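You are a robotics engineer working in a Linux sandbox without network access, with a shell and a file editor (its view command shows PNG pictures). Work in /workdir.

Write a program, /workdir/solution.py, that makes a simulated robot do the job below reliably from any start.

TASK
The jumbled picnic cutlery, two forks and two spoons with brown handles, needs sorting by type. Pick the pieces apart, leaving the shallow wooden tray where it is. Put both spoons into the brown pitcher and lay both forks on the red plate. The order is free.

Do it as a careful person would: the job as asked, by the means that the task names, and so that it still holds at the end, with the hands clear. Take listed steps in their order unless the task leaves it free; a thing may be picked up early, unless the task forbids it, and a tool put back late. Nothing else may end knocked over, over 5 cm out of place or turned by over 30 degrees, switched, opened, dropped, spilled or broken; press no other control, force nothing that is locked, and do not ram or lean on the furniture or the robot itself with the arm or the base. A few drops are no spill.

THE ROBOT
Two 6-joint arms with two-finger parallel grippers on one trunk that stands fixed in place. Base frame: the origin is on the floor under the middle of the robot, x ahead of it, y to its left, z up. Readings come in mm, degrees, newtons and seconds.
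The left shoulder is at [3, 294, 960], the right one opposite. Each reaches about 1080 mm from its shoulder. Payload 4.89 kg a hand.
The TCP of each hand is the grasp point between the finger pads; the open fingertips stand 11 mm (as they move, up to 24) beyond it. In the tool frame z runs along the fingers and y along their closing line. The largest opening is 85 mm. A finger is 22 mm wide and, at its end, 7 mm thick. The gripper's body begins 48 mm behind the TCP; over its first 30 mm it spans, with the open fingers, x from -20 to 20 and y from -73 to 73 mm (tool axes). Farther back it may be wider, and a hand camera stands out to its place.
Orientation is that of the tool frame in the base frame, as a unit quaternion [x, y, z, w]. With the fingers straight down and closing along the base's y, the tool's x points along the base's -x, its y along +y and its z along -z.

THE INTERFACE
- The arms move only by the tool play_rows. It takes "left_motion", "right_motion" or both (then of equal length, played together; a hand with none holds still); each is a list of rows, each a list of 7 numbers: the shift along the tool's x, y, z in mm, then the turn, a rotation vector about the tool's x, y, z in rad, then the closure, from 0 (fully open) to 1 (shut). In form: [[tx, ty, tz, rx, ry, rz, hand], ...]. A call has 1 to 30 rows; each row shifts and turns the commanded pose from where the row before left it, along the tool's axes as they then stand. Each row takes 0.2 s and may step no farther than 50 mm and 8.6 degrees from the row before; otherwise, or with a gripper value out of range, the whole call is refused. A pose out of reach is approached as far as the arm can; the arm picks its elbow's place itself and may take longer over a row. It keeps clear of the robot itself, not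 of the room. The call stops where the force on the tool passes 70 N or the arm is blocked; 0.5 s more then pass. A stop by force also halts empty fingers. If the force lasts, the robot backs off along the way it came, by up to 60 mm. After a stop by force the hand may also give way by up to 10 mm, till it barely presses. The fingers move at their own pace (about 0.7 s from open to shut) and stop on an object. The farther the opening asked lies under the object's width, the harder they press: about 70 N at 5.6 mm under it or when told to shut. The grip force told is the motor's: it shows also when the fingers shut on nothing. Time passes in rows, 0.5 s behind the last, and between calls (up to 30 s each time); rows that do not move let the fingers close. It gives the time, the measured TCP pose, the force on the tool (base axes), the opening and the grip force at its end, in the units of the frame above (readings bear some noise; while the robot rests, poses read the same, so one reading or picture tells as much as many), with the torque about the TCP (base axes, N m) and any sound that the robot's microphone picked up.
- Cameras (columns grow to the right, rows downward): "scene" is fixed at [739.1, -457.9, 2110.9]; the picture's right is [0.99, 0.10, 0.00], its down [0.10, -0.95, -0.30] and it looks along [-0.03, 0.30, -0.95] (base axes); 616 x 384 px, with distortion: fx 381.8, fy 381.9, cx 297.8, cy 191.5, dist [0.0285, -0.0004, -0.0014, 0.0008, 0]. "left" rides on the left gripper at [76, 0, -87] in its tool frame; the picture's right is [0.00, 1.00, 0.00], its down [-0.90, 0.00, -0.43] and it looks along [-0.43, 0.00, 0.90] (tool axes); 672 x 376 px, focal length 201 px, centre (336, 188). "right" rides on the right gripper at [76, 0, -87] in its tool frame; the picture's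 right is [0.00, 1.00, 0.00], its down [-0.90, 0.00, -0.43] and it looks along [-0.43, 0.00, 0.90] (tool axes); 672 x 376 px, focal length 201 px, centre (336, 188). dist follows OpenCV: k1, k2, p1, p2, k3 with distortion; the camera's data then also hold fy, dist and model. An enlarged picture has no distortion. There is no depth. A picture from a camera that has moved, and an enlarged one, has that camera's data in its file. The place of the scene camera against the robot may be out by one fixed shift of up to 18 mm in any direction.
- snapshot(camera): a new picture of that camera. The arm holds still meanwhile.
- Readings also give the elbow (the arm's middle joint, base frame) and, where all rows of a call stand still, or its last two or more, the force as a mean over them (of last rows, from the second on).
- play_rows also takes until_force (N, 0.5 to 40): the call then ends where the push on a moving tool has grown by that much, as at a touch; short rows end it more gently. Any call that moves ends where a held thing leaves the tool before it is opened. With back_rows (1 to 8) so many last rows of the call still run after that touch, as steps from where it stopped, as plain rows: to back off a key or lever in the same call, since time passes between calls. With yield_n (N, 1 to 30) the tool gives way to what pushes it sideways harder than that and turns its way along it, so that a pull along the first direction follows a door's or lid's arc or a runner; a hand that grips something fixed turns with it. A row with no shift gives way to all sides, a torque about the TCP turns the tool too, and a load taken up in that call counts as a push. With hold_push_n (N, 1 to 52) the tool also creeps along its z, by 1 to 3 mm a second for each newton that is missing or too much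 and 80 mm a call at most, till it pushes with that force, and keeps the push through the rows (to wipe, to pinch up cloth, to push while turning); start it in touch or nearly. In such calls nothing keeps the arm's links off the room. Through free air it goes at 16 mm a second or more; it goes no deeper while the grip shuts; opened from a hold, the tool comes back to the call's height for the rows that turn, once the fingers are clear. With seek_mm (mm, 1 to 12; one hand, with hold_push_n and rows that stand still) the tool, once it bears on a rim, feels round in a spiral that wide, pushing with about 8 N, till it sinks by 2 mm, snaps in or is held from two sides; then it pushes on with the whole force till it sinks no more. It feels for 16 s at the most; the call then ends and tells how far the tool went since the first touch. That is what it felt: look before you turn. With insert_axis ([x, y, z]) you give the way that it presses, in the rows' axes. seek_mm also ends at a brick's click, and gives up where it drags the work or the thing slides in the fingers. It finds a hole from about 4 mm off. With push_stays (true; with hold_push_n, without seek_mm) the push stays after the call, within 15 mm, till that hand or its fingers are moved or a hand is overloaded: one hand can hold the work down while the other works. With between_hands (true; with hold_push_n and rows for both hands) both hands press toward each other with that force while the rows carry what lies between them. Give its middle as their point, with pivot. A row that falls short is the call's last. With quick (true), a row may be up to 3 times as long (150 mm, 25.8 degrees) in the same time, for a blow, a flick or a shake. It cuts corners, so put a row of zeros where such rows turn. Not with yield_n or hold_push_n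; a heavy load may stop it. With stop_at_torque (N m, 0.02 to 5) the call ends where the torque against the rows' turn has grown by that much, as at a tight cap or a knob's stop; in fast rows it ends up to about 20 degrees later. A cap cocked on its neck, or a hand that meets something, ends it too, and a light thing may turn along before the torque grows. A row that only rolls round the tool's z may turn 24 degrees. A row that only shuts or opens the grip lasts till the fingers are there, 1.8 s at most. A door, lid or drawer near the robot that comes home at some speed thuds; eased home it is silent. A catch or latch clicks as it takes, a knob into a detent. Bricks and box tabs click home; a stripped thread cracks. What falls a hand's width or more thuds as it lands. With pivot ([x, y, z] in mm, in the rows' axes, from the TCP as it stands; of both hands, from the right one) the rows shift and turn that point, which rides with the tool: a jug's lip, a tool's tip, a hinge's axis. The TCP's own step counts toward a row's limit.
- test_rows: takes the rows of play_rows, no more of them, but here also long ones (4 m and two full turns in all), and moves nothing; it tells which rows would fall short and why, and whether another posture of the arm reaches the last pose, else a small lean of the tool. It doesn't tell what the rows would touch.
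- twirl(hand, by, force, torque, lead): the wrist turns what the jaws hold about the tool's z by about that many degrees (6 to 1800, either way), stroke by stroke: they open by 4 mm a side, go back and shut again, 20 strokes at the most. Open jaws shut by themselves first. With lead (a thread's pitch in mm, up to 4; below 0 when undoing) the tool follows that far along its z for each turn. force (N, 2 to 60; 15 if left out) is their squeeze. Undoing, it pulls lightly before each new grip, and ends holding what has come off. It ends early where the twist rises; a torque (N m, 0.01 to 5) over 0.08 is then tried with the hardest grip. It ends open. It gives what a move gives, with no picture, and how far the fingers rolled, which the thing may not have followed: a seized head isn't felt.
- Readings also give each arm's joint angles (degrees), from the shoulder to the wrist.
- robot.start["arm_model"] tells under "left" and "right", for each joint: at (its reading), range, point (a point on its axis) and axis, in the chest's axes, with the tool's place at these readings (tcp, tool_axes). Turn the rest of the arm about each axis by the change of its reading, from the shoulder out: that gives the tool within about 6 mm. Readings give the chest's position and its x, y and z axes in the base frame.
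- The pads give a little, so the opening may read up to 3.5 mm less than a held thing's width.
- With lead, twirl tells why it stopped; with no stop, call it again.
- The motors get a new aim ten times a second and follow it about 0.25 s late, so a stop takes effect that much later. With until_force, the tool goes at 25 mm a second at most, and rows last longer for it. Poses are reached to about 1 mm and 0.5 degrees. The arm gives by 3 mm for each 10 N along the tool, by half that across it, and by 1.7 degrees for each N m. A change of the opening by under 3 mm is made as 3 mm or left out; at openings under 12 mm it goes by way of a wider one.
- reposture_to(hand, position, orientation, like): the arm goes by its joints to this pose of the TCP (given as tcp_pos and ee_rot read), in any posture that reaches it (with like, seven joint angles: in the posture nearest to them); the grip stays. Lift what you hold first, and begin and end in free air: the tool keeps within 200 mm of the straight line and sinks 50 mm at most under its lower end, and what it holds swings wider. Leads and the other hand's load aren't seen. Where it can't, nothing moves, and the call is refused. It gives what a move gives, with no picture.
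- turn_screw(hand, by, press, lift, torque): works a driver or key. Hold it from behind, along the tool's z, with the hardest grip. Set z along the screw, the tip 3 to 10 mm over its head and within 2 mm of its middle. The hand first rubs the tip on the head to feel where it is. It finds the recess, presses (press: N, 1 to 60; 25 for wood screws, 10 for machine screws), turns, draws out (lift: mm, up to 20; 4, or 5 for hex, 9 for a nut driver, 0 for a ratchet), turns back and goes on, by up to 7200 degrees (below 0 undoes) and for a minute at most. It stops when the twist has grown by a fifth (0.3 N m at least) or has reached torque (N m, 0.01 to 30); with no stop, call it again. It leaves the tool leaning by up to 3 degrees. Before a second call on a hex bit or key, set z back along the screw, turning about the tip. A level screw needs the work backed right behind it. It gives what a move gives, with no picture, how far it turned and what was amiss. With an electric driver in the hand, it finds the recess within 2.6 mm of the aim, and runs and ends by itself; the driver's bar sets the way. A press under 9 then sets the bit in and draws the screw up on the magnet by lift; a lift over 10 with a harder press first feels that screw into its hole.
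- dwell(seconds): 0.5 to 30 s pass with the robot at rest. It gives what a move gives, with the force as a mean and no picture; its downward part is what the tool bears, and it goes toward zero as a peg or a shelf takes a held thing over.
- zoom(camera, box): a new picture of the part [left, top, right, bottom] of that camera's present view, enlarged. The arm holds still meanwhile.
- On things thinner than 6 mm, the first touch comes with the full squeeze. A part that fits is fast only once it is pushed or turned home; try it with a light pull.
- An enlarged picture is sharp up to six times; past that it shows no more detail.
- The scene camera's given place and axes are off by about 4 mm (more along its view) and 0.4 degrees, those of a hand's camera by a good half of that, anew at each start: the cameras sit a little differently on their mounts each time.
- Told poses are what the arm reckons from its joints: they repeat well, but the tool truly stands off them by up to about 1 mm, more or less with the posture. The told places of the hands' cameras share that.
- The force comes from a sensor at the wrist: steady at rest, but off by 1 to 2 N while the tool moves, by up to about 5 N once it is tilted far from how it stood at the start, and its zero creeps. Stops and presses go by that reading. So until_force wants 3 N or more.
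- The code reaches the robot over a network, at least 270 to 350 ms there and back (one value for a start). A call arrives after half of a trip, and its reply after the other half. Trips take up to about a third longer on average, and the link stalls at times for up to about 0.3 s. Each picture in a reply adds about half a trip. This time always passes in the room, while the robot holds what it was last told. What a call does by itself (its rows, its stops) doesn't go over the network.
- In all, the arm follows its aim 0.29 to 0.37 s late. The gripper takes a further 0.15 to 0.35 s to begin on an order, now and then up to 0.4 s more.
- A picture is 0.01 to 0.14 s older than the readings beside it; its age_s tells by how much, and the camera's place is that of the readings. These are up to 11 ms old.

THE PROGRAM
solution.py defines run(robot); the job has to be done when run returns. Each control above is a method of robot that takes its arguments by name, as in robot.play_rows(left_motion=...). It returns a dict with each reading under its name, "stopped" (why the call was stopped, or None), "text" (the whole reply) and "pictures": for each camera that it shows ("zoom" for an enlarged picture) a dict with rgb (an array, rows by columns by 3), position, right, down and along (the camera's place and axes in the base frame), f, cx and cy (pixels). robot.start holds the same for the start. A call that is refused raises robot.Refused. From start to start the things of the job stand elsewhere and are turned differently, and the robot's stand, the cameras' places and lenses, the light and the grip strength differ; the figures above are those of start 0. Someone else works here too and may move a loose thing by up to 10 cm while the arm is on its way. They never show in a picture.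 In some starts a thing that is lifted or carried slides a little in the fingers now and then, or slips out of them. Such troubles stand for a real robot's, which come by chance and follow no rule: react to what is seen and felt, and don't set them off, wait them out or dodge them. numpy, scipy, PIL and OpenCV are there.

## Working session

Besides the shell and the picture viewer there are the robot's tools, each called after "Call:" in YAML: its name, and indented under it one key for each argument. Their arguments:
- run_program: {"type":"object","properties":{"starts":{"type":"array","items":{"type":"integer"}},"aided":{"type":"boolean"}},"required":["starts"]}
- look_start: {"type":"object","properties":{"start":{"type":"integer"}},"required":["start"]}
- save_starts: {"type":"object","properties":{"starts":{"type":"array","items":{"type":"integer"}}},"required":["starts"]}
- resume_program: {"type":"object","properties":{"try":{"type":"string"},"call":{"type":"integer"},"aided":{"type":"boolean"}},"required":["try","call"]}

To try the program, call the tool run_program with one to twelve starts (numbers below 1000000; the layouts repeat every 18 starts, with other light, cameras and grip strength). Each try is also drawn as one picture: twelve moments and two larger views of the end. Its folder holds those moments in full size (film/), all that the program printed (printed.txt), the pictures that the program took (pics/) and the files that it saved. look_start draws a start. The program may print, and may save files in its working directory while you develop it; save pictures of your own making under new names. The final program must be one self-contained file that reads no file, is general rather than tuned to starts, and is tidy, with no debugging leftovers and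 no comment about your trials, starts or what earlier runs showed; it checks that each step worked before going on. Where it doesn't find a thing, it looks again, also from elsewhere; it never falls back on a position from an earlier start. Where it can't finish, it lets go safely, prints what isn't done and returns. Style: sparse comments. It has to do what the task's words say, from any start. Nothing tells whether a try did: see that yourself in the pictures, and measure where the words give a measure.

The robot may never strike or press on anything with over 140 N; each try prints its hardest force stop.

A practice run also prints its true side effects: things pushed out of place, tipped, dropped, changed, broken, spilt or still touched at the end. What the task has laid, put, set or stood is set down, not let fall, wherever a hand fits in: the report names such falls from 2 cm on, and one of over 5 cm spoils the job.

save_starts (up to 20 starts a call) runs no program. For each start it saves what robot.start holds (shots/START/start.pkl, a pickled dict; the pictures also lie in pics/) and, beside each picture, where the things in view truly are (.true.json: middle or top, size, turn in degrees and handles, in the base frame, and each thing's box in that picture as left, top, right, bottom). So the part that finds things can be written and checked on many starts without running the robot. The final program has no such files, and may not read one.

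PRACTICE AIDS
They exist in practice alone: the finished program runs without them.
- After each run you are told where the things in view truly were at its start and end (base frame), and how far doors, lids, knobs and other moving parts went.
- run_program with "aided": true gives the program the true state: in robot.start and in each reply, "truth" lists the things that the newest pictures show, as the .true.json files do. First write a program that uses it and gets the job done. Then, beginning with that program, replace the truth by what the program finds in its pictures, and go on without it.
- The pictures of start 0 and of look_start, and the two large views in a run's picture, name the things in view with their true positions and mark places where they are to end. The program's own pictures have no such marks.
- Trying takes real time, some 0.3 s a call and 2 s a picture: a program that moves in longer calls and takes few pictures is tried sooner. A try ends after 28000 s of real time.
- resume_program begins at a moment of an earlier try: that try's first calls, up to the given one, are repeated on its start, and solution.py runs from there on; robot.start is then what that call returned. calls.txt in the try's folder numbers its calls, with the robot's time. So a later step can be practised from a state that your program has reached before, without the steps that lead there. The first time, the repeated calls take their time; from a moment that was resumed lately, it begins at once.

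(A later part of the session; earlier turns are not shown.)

View /workdir/dev/x.png

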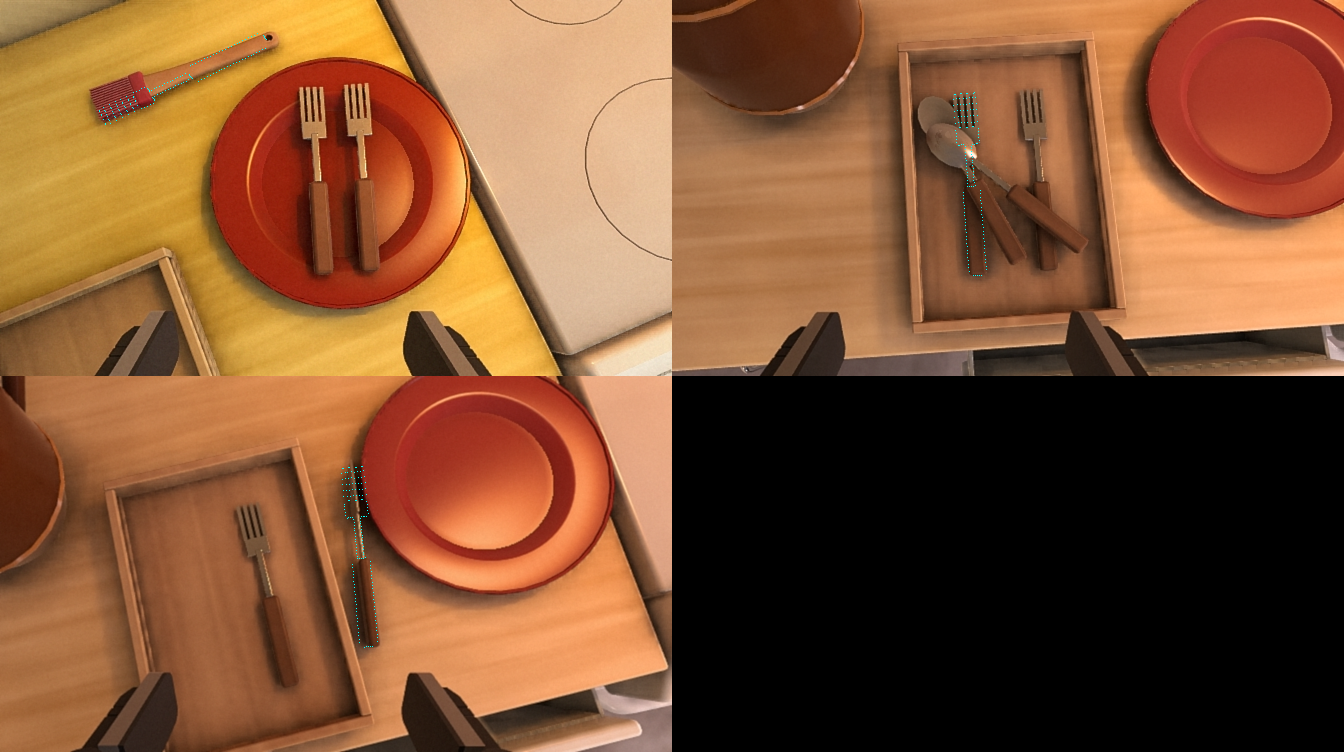

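```bash
cd /workdir && cat dev/p1_vision.py
```

```text
"""Sorts cutlery: two spoons go into the pitcher, two forks onto the plate.

Lengths are in mm and angles in degrees. Things are found by fitting their outlines to picture edges.
"""
from collections import namedtuple
from dataclasses import dataclass, replace
from itertools import product

import cv2
import numpy as np
from scipy import fft
from scipy.spatial.transform import Rotation

UP = np.array([0.0, 0.0, 1.0])

KINDS = ("spoon", "fork")
HALF_LENGTH = 95.0
HANDLE_FRONT, HEAD_START = -5.0, 40.0
HANDLE_HALF_WIDTH, HANDLE_HALF_HEIGHT, NECK_HALF_WIDTH = 8.5, 5.5, 3.2
HEAD_HALF_WIDTH = {"spoon": 19.0, "fork": 11.5}
TRAY_HALF, TRAY_WALL, TRAY_FLOOR = np.array([145.0, 100.0]), 10.0, 10.0
PLATE_RADIUS = 126.5
PLATE_PROFILE = ([74, 92, PLATE_RADIUS, PLATE_RADIUS + 2], [8, 17, 21, 0])
PITCHER_RADIUS, PITCHER_NECK, PITCHER_BELLY, PITCHER_DEPTH = 80.5, 68.0, 90.0, 177.0
RIM_HEIGHT = {"tray": 27.0, "plate": 18.0, "pitcher": 185.0}
CLEARLY_SEEN = 0.7
FULL_OPENING = 85.0
HELD_WIDTHS = (8.0, 23.0)
PAD_CORNER = np.array([-4.0, 0.0, 19.0])


class Trouble(Exception):
    """A step did not work, so the things have to be looked at again."""


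# ---------------------------------------------------------------- geometry


def toward(heading):
    return np.array([np.cos(np.radians(heading)), np.sin(np.radians(heading)), 0.0])


def heading_of(vector):
    return float(np.degrees(np.arctan2(vector[1], vector[0])))


def wrapped(angle):
    return (angle + 180) % 360 - 180


def plan_distance(a, b):
    return np.linalg.norm((a - b)[..., :2], axis=-1)


def turn(axis, degrees):
    return Rotation.from_rotvec(np.radians(degrees) * np.asarray(axis, float)).as_matrix()


def angle_between(a, b):
    return float(np.degrees(Rotation.from_matrix(a.T @ b).magnitude()))


def lattice(xs, ys, zs):
    return np.array(list(product(xs, ys, zs)), float)


def rings(middle, radii):
    return middle + np.multiply.outer(radii, [toward(heading) for heading in range(360)])


def beyond(a, b):
    """Signed distance from a corner-shaped region, given the signed distances from its two faces."""
    return np.hypot(np.maximum(a, 0), np.maximum(b, 0)) + np.minimum(np.maximum(a, b), 0)


@dataclass(eq=False)
class Thing:
    """A piece's frame is at its middle with x toward its head; a vessel's is at the middle of its rim."""
    kind: str
    p: np.ndarray
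    R: np.ndarray
    score: float = 0.0

    @property
    def heading(self):
        return heading_of(self.R[:, 0])

    def along(self, distance):
        return self.p + np.multiply.outer(distance, self.R[:, 0])

    def local(self, points):
        return (points - self.p) @ self.R

    def carried(self, p, R):
        """This thing, given in a frame that stands at (p, R)."""
        return replace(self, p=p + R @ self.p, R=R @ self.R)

    def seen_from(self, p, R):
        return replace(self, p=R.T @ (self.p - p), R=R.T @ self.R)


def sections(kind):
    """Start, end, half width and half height of a piece's handle, neck and head."""
    return ((-HALF_LENGTH, HANDLE_FRONT, HANDLE_HALF_WIDTH, HANDLE_HALF_HEIGHT),
            (HANDLE_FRONT, HEAD_START, NECK_HALF_WIDTH, 1.5),
            (HEAD_START, HALF_LENGTH, HEAD_HALF_WIDTH[kind], 4.0 if kind == "spoon" else 1.5))


def piece_solids(piece, margin=0.0):
    return [piece.p + lattice(np.linspace(start - margin, end + margin, 7), [-wide - margin, wide + margin],
                              [-high, high]) @ piece.R.T for start, end, wide, high in sections(piece.kind)]


def piece_points(piece):
    return np.vstack(piece_solids(piece))


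def vessel_solids(tray, pitcher):
    (x, y), thick, heights = TRAY_HALF + 1, TRAY_WALL + 2, (0, TRAY_FLOOR - RIM_HEIGHT["tray"])
    walls = lattice([-x, x], [y, y - thick], heights), lattice([x, x - thick], [-y, y], heights)
    body = np.vstack([rings(pitcher.p - depth * UP, PITCHER_RADIUS) for depth in (0, PITCHER_DEPTH - 20)])
    return [body, *(tray.p + wall * [side, side, 1] @ tray.R.T for wall, side in product(walls, (-1, 1)))]


# ---------------------------------------------------------------- outlines


def straight(a, b, spacing, part=0, half_height=0.0):
    """Outline rows (x, y, z, normal x, normal y, half height, part)."""
    a, b = np.array(a, float), np.array(b, float)
    length = np.linalg.norm(b - a)
    count = max(2, round(length / spacing))
    normal = np.array([b[1] - a[1], a[0] - b[0]]) / length
    return [[*(a + (b - a) * (i + 0.5) / count), *normal, half_height, part] for i in range(count)]


def oval(middle, a, b, count, part=0, half_height=0.0, gap=0.0):
    rows = []
    for t in np.linspace(gap - np.pi, np.pi - gap, count, endpoint=gap > 0):
        normal = np.array([b * np.cos(t), a * np.sin(t)])
        point = np.add(middle, [a * np.cos(t), b * np.sin(t), 0])
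        rows.append([*point, *normal / np.linalg.norm(normal), half_height, part])
    return rows


def bar(x0, x1, y, half_width, spacing, part, half_height):
    return (straight([x0, y - half_width, 0], [x1, y - half_width, 0], spacing, part, half_height)
            + straight([x1, y + half_width, 0], [x0, y + half_width, 0], spacing, part, half_height))


def across(x, y0, y1, part, half_height):
    return straight([x, y0, 0], [x, y1, 0], 2.0, part, half_height)


def rectangle(half):
    corners = [[-half[0], -half[1], 0], [half[0], -half[1], 0], [half[0], half[1], 0], [-half[0], half[1], 0]]
    return [row for i in range(4) for row in straight(corners[i - 1], corners[i], 8.0, part=i)]


def open_finger(side):
    """The visible edges of one pad, along the tool's y, z and x."""
    inner, outer, tip, root, top = side * FULL_OPENING / 2, side * 50.3, 5.15, -28.0, 13.1
    return (straight([inner, root + 2, top], [inner, tip - 2, top], 2.0, 0)
            + straight([inner, tip - 26, -9.9], [inner, tip - 8, -9.9], 1.5, 1)
            + straight([outer, root + 2, top], [outer, tip - 2, top], 2.0, 2)
            + straight([inner + side, tip, top], [outer - side, tip, top], 0.3, 3)
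            + straight([inner + side, root, top], [outer - side, root, top], 0.3, 4))


def make_outlines():
    stem = (bar(-HALF_LENGTH + 3, HANDLE_FRONT - 3, 0, HANDLE_HALF_WIDTH, 3.5, 0, 3.0)
            + bar(HANDLE_FRONT + 2, HEAD_START - 1, 0, NECK_HALF_WIDTH, 3.0, 1, 1.2)
            + across(-HALF_LENGTH, 5, -5, 3, 1.8) + across(HANDLE_FRONT, -5, 5, 3, 1.8))
    bowl = oval([67, 0, 3], 28, HEAD_HALF_WIDTH["spoon"], 50, 2, 1.0, gap=0.25)
    prongs = (bar(41, 57, 0, HEAD_HALF_WIDTH["fork"], 3.0, 2, 1.0)
              + across(HEAD_START, 11, 4, 3, 1.0) + across(HEAD_START, -4, -11, 3, 1.0))
    for y in (-9.9, -3.3, 3.3, 9.9):
        prongs += bar(60, 93, y, 1.7, 7.0, 2, 0.5) + across(HALF_LENGTH - 0.5, y - 1, y + 1, 2, 0.5)
    for y in (-6.6, 0, 6.6):
        prongs += across(57.5, y - 1, y + 1, 2, 1.0)
    outlines = {
        "spoon": stem + bowl,
        "fork": stem + prongs,
        "tray": rectangle(TRAY_HALF) + rectangle(TRAY_HALF - TRAY_WALL),
        "plate": oval([0, 0, 0], PLATE_RADIUS, PLATE_RADIUS, 120, half_height=1.5),
        "pitcher": oval([0, 0, 0], PITCHER_RADIUS, PITCHER_RADIUS, 100, half_height=1.0),
        "fingers": open_finger(-1) + open_finger(1),
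    }
    return {kind: np.array(rows) for kind, rows in outlines.items()}


OUTLINES = make_outlines()


# ---------------------------------------------------------------- pictures


class View:
    def __init__(self, picture):
        self.position = np.array(picture["position"], float)
        self.axes = np.array([picture["right"], picture["down"], picture["along"]], float)
        self.focal = picture["f"]
        self.centre = np.array([picture["cx"], picture["cy"]])
        self.rgb = np.asarray(picture["rgb"], np.float32)
        self.tone = np.log(cv2.GaussianBlur(self.rgb, (0, 0), 0.7) + 14)
        self.clear = np.ones(self.rgb.shape[:2], np.float32)
        self.size = np.array(self.clear.shape[::-1])

    def project(self, points):
        local = (points - self.position) @ self.axes.T
        return np.clip(local[..., :2] / np.maximum(local[..., 2:], 1.0) * self.focal + self.centre, -9000, 9000)

    def hide(self, solids):
        for corners in solids:
            cv2.fillConvexPoly(self.clear, cv2.convexHull(self.project(corners).astype(np.int32)), 0)

    def sample(self, points, image):
        """Values at a 2-D array of points, and where they can be seen."""
        pixels = (self.project(points) - 0.5).astype(np.float32)
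        values = cv2.remap(image, pixels, None, cv2.INTER_LINEAR, borderMode=cv2.BORDER_REPLICATE)
        return values, cv2.remap(self.clear, pixels, None, cv2.INTER_LINEAR) > 0.99

    def pixel_size(self, point):
        return max(float((point - self.position) @ self.axes[2]), 1.0) / self.focal

    def colours(self, points):
        return self.sample(points, cv2.GaussianBlur(self.rgb, (0, 0), 1.5))

    def edge_map(self, middle, half, cell):
        """Edges on the level plane through middle: complex numbers of doubled angle whose size saturates at 1."""
        xs, ys = (np.arange(-h, h + cell / 2, cell) for h in half)
        grid = middle + np.stack(np.meshgrid(xs, ys, [0.0], indexing="ij"), -1)[:, :, 0]
        blur = np.clip(0.4 * cell / self.pixel_size(middle), 0.3, 6.0)
        tone, seen = self.sample(grid, cv2.GaussianBlur(self.tone, (0, 0), blur))
        gx, gy = (cv2.Sobel(tone, cv2.CV_32F, dx, dy) / 8 for dx, dy in ((0, 1), (1, 0)))
        field = ((gx + 1j * gy) ** 2).sum(-1) / ((gx * gx + gy * gy).sum(-1) + 0.06 ** 2)
        return grid, (field * cv2.erode(seen.astype(np.uint8), np.ones((3, 3)))).astype(np.complex64)


def busiest_level(views, middle, half):
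    """The height at which the edges in two views agree best."""
    def agreement(z):
        a, b = (view.edge_map(np.r_[middle[:2], z], half, 4.0)[1] for view in views)
        return (a * b.conj()).real.sum()
    return max(middle[2] + np.arange(-200, 200, 5), key=agreement)


def scan(views, kind, middle, half, cell, headings, most):
    """The best places for a level outline, with its frame within half of middle."""
    outline = OUTLINES[kind]
    parts = outline[:, 6].astype(int)
    shares = 1 / np.bincount(parts)[parts] / (parts.max() + 1)
    margin = np.linalg.norm(outline[:, :2], axis=1).max() + 2 * cell
    grids, fields = zip(*(view.edge_map(middle, np.add(half, margin), cell) for view in views))
    shape = [fft.next_fast_len(n) for n in fields[0].shape]
    softness = np.exp(-2 * (0.8 * np.pi) ** 2 * np.add.outer(fft.fftfreq(shape[0]) ** 2, fft.fftfreq(shape[1]) ** 2))
    spectrum = fft.fft2(sum(fields) / len(views), shape) * softness.astype(np.float32)
    inner = tuple(slice(int(margin / cell), n - int(margin / cell)) for n in fields[0].shape)
    grid = grids[0][inner]
    best, best_heading = np.full(grid.shape[:2], -1.0), np.zeros(grid.shape[:2])
    for heading in headings:
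        spin = np.exp(1j * np.radians(heading))
        spots = (outline[:, 0] + 1j * outline[:, 1]) * spin / cell
        stamp = np.zeros(shape, np.complex64)
        np.add.at(stamp, (np.rint(spots.real).astype(int), np.rint(spots.imag).astype(int)),
                  shares * ((outline[:, 3] + 1j * outline[:, 4]) * spin) ** 2)
        match = fft.ifft2(spectrum * fft.fft2(stamp).conj()).real[inner]
        best_heading[match > best] = heading
        best = np.maximum(best, match)
    found = []
    while len(found) < most and best.max() > 0.12:
        peak = np.unravel_index(best.argmax(), best.shape)
        found.append(Thing(kind, grid[peak], turn(UP, best_heading[peak]), best[peak]))
        best[plan_distance(grid, grid[peak]) < 10] = -1
    return found


def silhouette(thing, view):
    """Points, normals and tangents of the outline as this view sees it."""
    outline = OUTLINES[thing.kind]
    points = thing.p + outline[:, :3] @ thing.R.T
    normals = outline[:, 3:5] @ thing.R[:, :2].T
    top, sight = thing.R[:, 2], view.position - points
    slant = (normals * sight).sum(1) / np.where(np.abs(sight @ top) < 1, 1, sight @ top)
    points = points - (np.tanh(6 * slant) * outline[:, 5])[:, None] * top
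    return points, normals, np.cross(top, normals)


def edge_profiles(thing, view, reach):
    """Offsets across the outline, the edge strength there for each of its points, and which can be seen."""
    points, normals, tangents = silhouette(thing, view)
    step = max(0.6 * view.pixel_size(thing.p), reach / 14, 0.25)
    offsets = step * np.arange(-np.ceil(reach / step) - 1, np.ceil(reach / step) + 1.5)
    line = points[:, None] + offsets[:, None] * normals[:, None]
    tones, seen = zip(*(view.sample(line + k * step * tangents[:, None], view.tone) for k in (-2, 0, 2)))
    mean = sum(tones) / 3
    over = ((mean[:, 2:] - mean[:, :-2]) ** 2).sum(-1)
    beside = (((tones[0] - tones[2]) / 2)[:, 1:-1] ** 2).sum(-1)
    return offsets[1:-1], np.maximum(over - 2 * beside, 0), np.all(seen, axis=(0, 2))


def support(thing, views):
    """For each part of the outline, the share of its visible points that lie on an edge; middling if it is hidden."""
    outline = OUTLINES[thing.kind]
    parts = outline[:, 6].astype(int)
    hits = counts = 0
    for view in views:
        reach = 0.6 * max(0.01 * np.abs(outline[:, :2]).max(), view.pixel_size(thing.p))
        _, strength, seen = edge_profiles(thing, view, reach)
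        peak = strength.max(1)
        hits = hits + np.bincount(parts, seen * peak / (peak + 0.05 ** 2))
        counts = counts + np.bincount(parts, seen)
    missing = np.maximum(0.3 * np.bincount(parts) - counts, 0)
    return (hits + 0.42 * missing) / (counts + missing)


def rating(thing, views):
    parts = support(thing, views)
    return float(parts.mean() + parts.min()) / 2


def fit(thing, views, give, widths=(4.0, 2.5, 1.5, 1.0, 0.7)):
    """Draws the outline onto the edges; give is the leeway along, then about, the thing's own axes."""
    stiffness = 1 / (np.r_[give[:3], np.radians(give[3:])] + 1e-4) ** 2
    moved = np.zeros(6)
    for width in np.repeat(widths, 3):
        normal_matrix, pull = np.diag(stiffness), -stiffness * moved
        for view in views:
            sigma = max(width, 0.8 * view.pixel_size(thing.p))
            points, normals, tangents = silhouette(thing, view)
            offsets, strength, seen = edge_profiles(thing, view, 2.5 * sigma)
            peak = strength.max(1, keepdims=True)
            votes = (strength / (peak + 0.05 ** 2)) ** 1.5 * np.exp(-0.5 * (offsets / sigma) ** 2)
            miss = votes @ offsets / (votes.sum(1) + 1e-6)
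            sheet = np.cross(points - view.position, tangents)
            gain = sheet / ((sheet * normals).sum(1, keepdims=True) + 1e-6)
            usable = seen & (np.linalg.norm(gain, axis=1) < 4)
            weight = usable * votes.max(1) / (sigma + view.pixel_size(thing.p)) ** 2
            jacobian = np.hstack([gain @ thing.R, np.cross(points - thing.p, gain) @ thing.R])
            normal_matrix = normal_matrix + jacobian.T @ (weight[:, None] * jacobian)
            pull = pull + jacobian.T @ (weight * miss)
        change = np.linalg.solve(normal_matrix, pull)
        moved += change
        spin = Rotation.from_rotvec(change[3:]).as_matrix()
        thing = replace(thing, p=thing.p + thing.R @ change[:3], R=thing.R @ spin)
    return replace(thing, score=rating(thing, views))


def best_first(things):
    return sorted(things, key=lambda thing: -thing.score)


def has_its_colour(vessel, views):
    """The plate is red and the pitcher's mouth is dark, but for glare."""
    for view in views:
        rgb, seen = view.colours(rings(vessel.p, np.arange(20, 70, 10)))
        red, green, blue = rgb[seen].T
        fitting = {"tray": red >= 0, "plate": red > 0.85 * (green + blue), "pitcher": green < 60}[vessel.kind]
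        if fitting.sum() > 0.2 * len(red):
            return True
    return False


def find_vessel(kind, views, counter, half, rises=(0.0,)):
    """The tray, plate or pitcher near a point on the counter, or None. Rises are tried where its height is unsure."""
    headings = np.arange(-90, 90, 3) if kind == "tray" else [0.0]
    middles = (counter + (RIM_HEIGHT[kind] + rise) * UP for rise in rises)
    rough = [thing for middle in middles for thing in scan(views, kind, middle, half, 3.5, headings, 3)]
    rough = best_first(thing for thing in rough if has_its_colour(thing, views))[:4]
    give = [10, 10, 10 if len(rises) > 1 else 0, 0, 0, 4 if kind == "tray" else 0]
    found = best_first(fit(thing, views, give, (4, 3, 2, 1.5)) for thing in rough)
    if found and kind == "tray":
        # The inner edge of a wall is easily taken for the outer one.
        shifts = lattice([-TRAY_WALL, 0, TRAY_WALL], [-TRAY_WALL, 0, TRAY_WALL], [0]) @ found[0].R.T
        found = best_first(fit(replace(found[0], p=found[0].p + shift), views, give, (2, 1.5)) for shift in shifts)
    return found[0] if found and found[0].score > 0.6 else None


def has_brown_handle(piece, views):
    spots = piece.p + lattice(np.linspace(7 - HALF_LENGTH, HANDLE_FRONT - 7, 12), [-4, 0, 4], [4]) @ piece.R.T
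    red, green, blue = np.vstack([rgb[seen] for rgb, seen in (view.colours(spots[None]) for view in views)]).T
    return ((red > 1.25 * green) & (red > 1.7 * blue) & (red > 30)).sum() > 0.45 * len(red)


def same_place(a, b):
    """Whether two pieces lie in line, and largely over one another."""
    ahead, aside, _ = a.local(b.along(np.array([-50, 50]))).T
    return np.abs(aside).max() < 11 and abs(ahead.mean()) < 130


def guess_pieces(views, middle, half):
    for kind, (view, other) in product(KINDS, (views, views[::-1])):
        for rough in scan([view], kind, middle, half, 2.0, np.arange(0, 360, 3), 5):
            ray = (rough.p - view.position) / (rough.p - view.position)[2]
            heights = (replace(rough, p=rough.p + rise * ray) for rise in np.arange(-18, 22, 4))
            rough = max(heights, key=lambda piece: support(piece, [other]).mean())
            yield fit(rough, views, [6, 6, 6, 10, 8, 5], (3, 2, 1.5, 1))


def polish(piece, views):
    """Fits again from poses round about: shadows hold an outline in wrong places, and tines may pass for a bowl."""
    starts = [piece, Thing("fork", piece.p, turn(UP, piece.heading))]
    for view, depth in product(views, (-8, 8)):
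        ray = piece.p - view.position
        starts.append(replace(piece, p=piece.p + depth * ray / np.linalg.norm(ray)))
    for end, spin in product(piece.along(np.array([-70, 70])), (turn(UP, -4), turn(UP, 4))):
        starts.append(replace(piece, p=end + spin @ (piece.p - end), R=spin @ piece.R))
    return best_first(fit(start, views, [4, 4, 4, 5, 4, 3], (2, 1.5, 1)) for start in starts)[0]


def find_pieces(views, middle, half, vessels):
    """Spoons and forks near middle, from a pair of views. What is known already is hidden in them from the rest."""
    for view in views:
        view.hide(vessel_solids(vessels["tray"], vessels["pitcher"]))
    pieces, guesses = [], []
    for least in (CLEARLY_SEEN, 0.56):
        guesses += [guess for guess in guess_pieces(views, middle, half) if has_brown_handle(guess, views)]
        while True:
            guesses = best_first(replace(guess, score=rating(guess, views)) for guess in guesses
                                 if not any(same_place(piece, guess) for piece in pieces))
            if not guesses or guesses[0].score < least:
                break
            found = polish(guesses.pop(0), views)
            if not any(same_place(piece, found) for piece in pieces):
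                pieces.append(found)
                for view in views:
                    view.hide(piece_solids(found, margin=1))
    return pieces


def find_held(held, view, pivot, axis):
    """A held piece, which may have slid and swung about this axis, or None if it can't be made out."""
    def scored(piece, bonus=0.0):
        return replace(piece, score=support(piece, [view]).mean() + bonus)

    def fitted(piece):
        return fit(piece, [view], [4, 2, 1, 0, 4, 2], (3, 2, 1.2, 0.7))

    near, spins = fitted(held), [turn(axis, swing) for swing in range(-30, 31, 3)]
    guesses = best_first(scored(Thing(held.kind, pivot + spin @ (near.along(slide) - pivot), spin @ near.R))
                         for spin, slide in product(spins, range(-12, 13, 3)))
    seen = best_first([scored(near, 0.03), *(scored(fitted(guess)) for guess in guesses[:4])])[0]
    return seen if support(seen, [view])[1:3].min() > 0.6 else None


def find_leaning(view, pitcher):
    """The spoons that lean in the pitcher, whose handles show bright against its dark inside."""
    floor = pitcher.p - PITCHER_DEPTH * UP
    tips = floor + lattice(range(-64, 65, 8), range(-64, 65, 8), [0])
    tips, tops = tips[plan_distance(tips, floor) < PITCHER_NECK], rings(floor, PITCHER_NECK)[::3]
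    axes = (tips[:, None] - tops).reshape(-1, 3) / (2 * HALF_LENGTH)
    axes[:, 2] = -np.sqrt(1 - (axes ** 2).sum(1))
    middles = np.repeat(tips, len(tops), axis=0) - HALF_LENGTH * axes
    sides = np.cross(view.position - middles, axes)
    sides /= np.linalg.norm(sides, axis=1, keepdims=True)
    warmth = np.log(np.maximum(cv2.GaussianBlur(view.rgb, (0, 0), 1.5) @ np.float32([1, 0.5, -1.3]), 0) + 12)

    def stripe(ahead, aside):
        points = middles[:, None] + np.multiply.outer(axes, ahead).swapaxes(1, 2) + aside * sides[:, None]
        return view.sample(points, warmth)

    spoons, handle = [], np.linspace(5 - HALF_LENGTH, HANDLE_FRONT - 5, 9)
    while len(spoons) < 2:
        (left, seen_left), (right, seen_right) = (stripe(handle, aside) for aside in (-5, 5))
        beside = np.minimum(*(stripe(handle, aside)[0] for aside in (-13, 13)))
        ahead = np.maximum(*(stripe([HANDLE_FRONT + 12], aside)[0] for aside in (-7, 7)))
        bright = np.minimum(left, right)
        scores = (np.clip(bright - beside, 0, 0.6) * (seen_left & seen_right)).mean(1) / 0.6
        best = np.argmax(scores + 0.3 * np.clip(bright[:, -1] - ahead[:, 0], 0, 0.6))
        if scores[best] < 0.75:
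            break
        R = np.column_stack([axes[best], sides[best], np.cross(axes[best], sides[best])])
        spoons.append(Thing("spoon", middles[best], R, scores[best]))
        view.hide(piece_solids(spoons[-1], margin=1)[:1])
    return spoons
```

```bash
cd /workdir && cat dev/p2_arm.py
```

```text
# ---------------------------------------------------------------- arms


def tool(heading, lean):
    """Tool axes with the camera on the side of heading and the fingers leaning that way."""
    return turn(UP, heading) @ turn([0, 1, 0], -lean) @ np.diag([1.0, -1.0, -1.0])


def finger_reach(opening):
    """How far the fingertips stand beyond the TCP."""
    return np.interp(opening, [0, 20, 30, 45, 65, 85], [24, 24, 23.3, 21.5, 17.5, 11])


def hand_solids(opening):
    """Convex solids, in the tool frame, that cover the hand in its own camera's picture."""
    gap, tip = opening / 2, finger_reach(opening)
    solids = [lattice([-38, 38], [-40, 40], [-90, -62]), lattice([-22, 22], [-30, 30], [-70, -46])]
    for side in (-1, 1):
        solids.append(np.vstack([lattice([-12, 12], [side * (gap - 0.5), side * (gap + 9)], [tip + 1]),
                                 lattice([-12, 12], [side * (gap - 0.5), side * (gap + 18)], [tip - 38])]))
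        solids.append(np.vstack([lattice([-15, 15], [side * (gap - 1), side * (gap + 22)], [tip - 50, tip - 34]),
                                 lattice([-21, 21], [side * 4, side * 78], [-85, -62])]))
    return solids


def hand_points(opening):
    """Points on the fingers, body, wrist and camera, in the tool frame."""
    gap, tip = opening / 2, finger_reach(opening)
    fingers = [lattice(np.linspace(-11, 11, 5), side * np.linspace(gap, gap + 7 + back / 5, 3), [tip - back])
               for side, back in product((-1, 1), (0, 5, 10, 16, 24, 38))]
    links = [lattice([-14, 14], np.linspace(-1, 1, 7) * min(gap + 16 + back / 2, 73), [-back])
             for back in (29, 48, 65, 82)]
    return np.vstack([*fingers, *links, lattice([-20, 20], [-gap - 10, 0, gap + 10], [-40, -60, -80]),
                      lattice([-40, 0, 40], [-40, 0, 40], range(-102, -300, -26)),
                      lattice([-55, 65, 90], [-17, 17], [-87, -122]), lattice([100], [-13, 13], [-109])])


class Kinematics:
    ELBOW_UP = (20, 40, 70, 140, 90)

    def __init__(self, start, side):
        model = start["arm_model"][side]
        chest, origin = np.array(start["chest axes"], float), np.array(start["chest position"], float)
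        self.moving = np.linalg.norm(model["axis"], axis=1) > 0.5
        self.zero, self.limits, points, axes = (np.array(model[key], float)[self.moving]
                                                for key in ("at", "range", "point", "axis"))
        self.points = origin + points @ chest
        self.axes = axes @ chest / np.linalg.norm(axes, axis=1, keepdims=True)
        self.tcp, self.tool_axes = origin + model["tcp"] @ chest, (model["tool_axes"] @ chest).T

    def forward(self, joints):
        """Position and axes of the tool, and a point on and the direction of each joint's axis."""
        turns = Rotation.from_rotvec(self.axes * np.radians(joints - self.zero)[:, None]).as_matrix()
        R, shift, points, axes = np.eye(3), np.zeros(3), [], []
        for point, axis, step in zip(self.points, self.axes, turns):
            points.append(R @ point + shift)
            axes.append(R @ axis)
            R, shift = R @ step, shift + R @ (point - step @ point)
        return R @ self.tcp + shift, R @ self.tool_axes, np.array(points), np.array(axes)

    def solve(self, p, R):
        """Joint angles for this pose with the elbow up and well within all limits, or None."""
        joints = min((np.array([*self.ELBOW_UP, roll], float) for roll in (-90, 0, 90, 180)),
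                     key=lambda seed: angle_between(self.forward(seed)[1], R))
        for _ in range(40):
            at, axes_at, points, axes = self.forward(joints)
            error = np.r_[p - at, 300 * Rotation.from_matrix(R @ axes_at.T).as_rotvec()]
            if np.linalg.norm(error) < 0.5:
                joints[5] = wrapped(joints[5])
                within = np.all((joints > self.limits[:, 0] + 4) & (joints < self.limits[:, 1] - 4))
                return joints if within and joints[2] > 14 and 25 < joints[4] < 155 else None
            jacobian = np.vstack([np.cross(axes, at - points).T, 300 * axes.T])
            step = np.degrees(np.linalg.solve(jacobian.T @ jacobian + 25 * np.eye(6), jacobian.T @ error))
            joints += step * min(1, 20 / np.abs(step).max())
        return None


class Arm:
    def __init__(self, robot, side):
        self.robot, self.side = robot, side
        self.outward = 1 if side == "left" else -1
        self.kinematics = Kinematics(robot.start, side)
        self.shoulder = self.kinematics.points[0]
        self.opening = FULL_OPENING
        self.load = self.taken_at = None
        self.read(robot.start)
        self.first_pose, self.first_view = (self.p, self.R), View(robot.start["pictures"][side])
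        self.mount_errors = []

    def read(self, reply):
        self.p = np.array(reply[f"{self.side}_tcp_pos"], float)
        self.R = Rotation.from_quat(reply[f"{self.side}_ee_rot"]).as_matrix()
        self.joints = np.array(reply[f"{self.side}_joint angles"], float)[self.kinematics.moving]
        self.width = reply[f"{self.side}_width"]

    def bearing(self, point):
        return heading_of(point - self.shoulder)

    def reaches(self, p, R, rises=(0,)):
        return all(self.kinematics.solve(p + rise * UP, R) is not None for rise in rises)

    def body(self, p, R, opening=None):
        """Points on the hand and its load at this pose."""
        points = hand_points(self.width if opening is None else opening)
        return p + (np.vstack([points, piece_points(self.load)]) if self.load else points) @ R.T

    def play(self, rows, **options):
        closure = 1 - self.opening / FULL_OPENING
        rows = [[*map(float, row), float(closure)] for row in rows]
        reply = self.robot.play_rows(**{f"{self.side}_motion": rows}, **options)
        self.read(reply)
        if self.load and self.width < HELD_WIDTHS[0]:
            raise Trouble(f"the {self.load.kind} left the fingers")
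        return reply["stopped"]

    def open_to(self, opening, pause=1):
        self.opening = opening
        self.play(np.zeros((pause, 6)))

    def follow(self, poses, stride=45.0, **options):
        """Moves through the poses. With until_force, returns whether something was touched."""
        steps, p, R = [], self.p, self.R
        for next_p, next_R in poses:
            spin = Rotation.from_matrix(R.T @ next_R).as_rotvec()
            count = int(max(np.linalg.norm(next_p - p) / stride, np.degrees(np.linalg.norm(spin)) / 7.0)) + 1
            steps += [(p + (next_p - p) * share, R @ Rotation.from_rotvec(spin * share).as_matrix())
                      for share in np.arange(1, count + 1) / count]
            p, R = next_p, next_R
        for first in range(0, len(steps), 30):
            rows, p, R = [], self.p, self.R
            for next_p, next_R in steps[first:first + 30]:
                rows.append([*(next_p - p) @ R, *Rotation.from_matrix(R.T @ next_R).as_rotvec()])
                p, R = next_p, next_R
            stopped = self.play(rows, **options)
            if stopped and "until_force" in options:
                return True
            arrived = np.linalg.norm(self.p - p) < 4.5 and angle_between(self.R, R) < 1.5
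            if stopped or not (arrived or "hold_push_n" in options):
                raise Trouble(f"the {self.side} arm did not get where it was sent")
        return False

    def shift(self, offset, stride=45.0, **options):
        return self.follow([(self.p + offset, self.R)], stride, **options)

    def turning(self, p, R):
        """The tool's axes on the way to a pose, turning the way round that the joints allow."""
        goal = self.kinematics.solve(p, R)
        if goal is None:
            raise Trouble(f"a place is out of the {self.side} arm's reach")
        count = int(max(np.linalg.norm(p - self.p) / 40, np.abs(goal - self.joints).max() / 6)) + 1
        between = np.linspace(self.joints, goal, count + 1)[1:-1]
        return [self.R, *(self.kinematics.forward(joints)[1] for joints in between), R]

    def camera_place(self):
        p, R = self.first_pose
        return (self.first_view.position - p) @ R

    def view_of(self, picture, hide_load=True):
        view = View(picture)
        if self.mount_errors:
            view.position -= self.R @ np.median(self.mount_errors, axis=0)
        view.hide(self.p + solid @ self.R.T for solid in hand_solids(self.width))
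        if self.load and hide_load:
            view.hide(piece_solids(self.load.carried(self.p, self.R), margin=3))
        return view

    def look_around(self):
        """The whole picture. The open fingers in it tell how the camera really sits on its mount."""
        picture = self.robot.snapshot(camera=self.side)["pictures"][self.side]
        if self.width > FULL_OPENING - 1:
            fingers = Thing("fingers", self.p, self.R[:, [1, 2, 0]])
            fingers = fit(fingers, [View(picture)], [5, 5, 5, 0, 0, 0], (3, 2, 1.2, 0.8, 0.5))
            if fingers.score > 0.4:
                self.mount_errors.append((fingers.p - self.p) @ self.R)
        return self.view_of(picture)

    def look_at(self, points, hide_load=True):
        """An enlarged picture that shows these points."""
        p, R = self.first_pose
        pixels, size = self.first_view.project(p + (points - self.p) @ self.R @ R.T), self.first_view.size
        low = np.clip(pixels.min(0) - 4, 0, size - 60)
        high = np.clip(pixels.max(0) + 4, low + 60, size)
        reply = self.robot.zoom(camera=self.side, box=[int(edge) for edge in (*low, *high)])
        return self.view_of(reply["pictures"]["zoom"], hide_load)

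    def take(self, piece):
        """Notes the piece as held, squared up between the pads."""
        load = piece.seen_from(self.p, self.R)
        pitch = np.degrees(np.arctan2(-load.R[2, 0], load.R[0, 0]))
        R = turn([0, 1, 0], pitch) @ turn([1, 0, 0], 180 if load.R[1, 1] < 0 else 0)
        self.load, self.taken_at = Thing(piece.kind, load.p * [1, 0, 1], R), (self.p, self.R)

    def check_load(self):
        """Finds how the held piece sits in the fingers, where it may have slid."""
        self.open_to(0)
        held = self.load.carried(self.p, self.R)
        view = self.look_at(np.vstack([held.along(np.array([-40, 130])), self.p + 30 * self.R[:, 1]]), hide_load=False)
        pivot = self.p + self.R @ PAD_CORNER
        found = (find_held(replace(held, kind=kind), view, pivot, self.R[:, 1]) for kind in KINDS)
        self.load = [*best_first(filter(None, found)), held][0].seen_from(self.p, self.R)
        if self.load.kind != held.kind:
            raise Trouble(f"the piece in the fingers is a {self.load.kind}")
```

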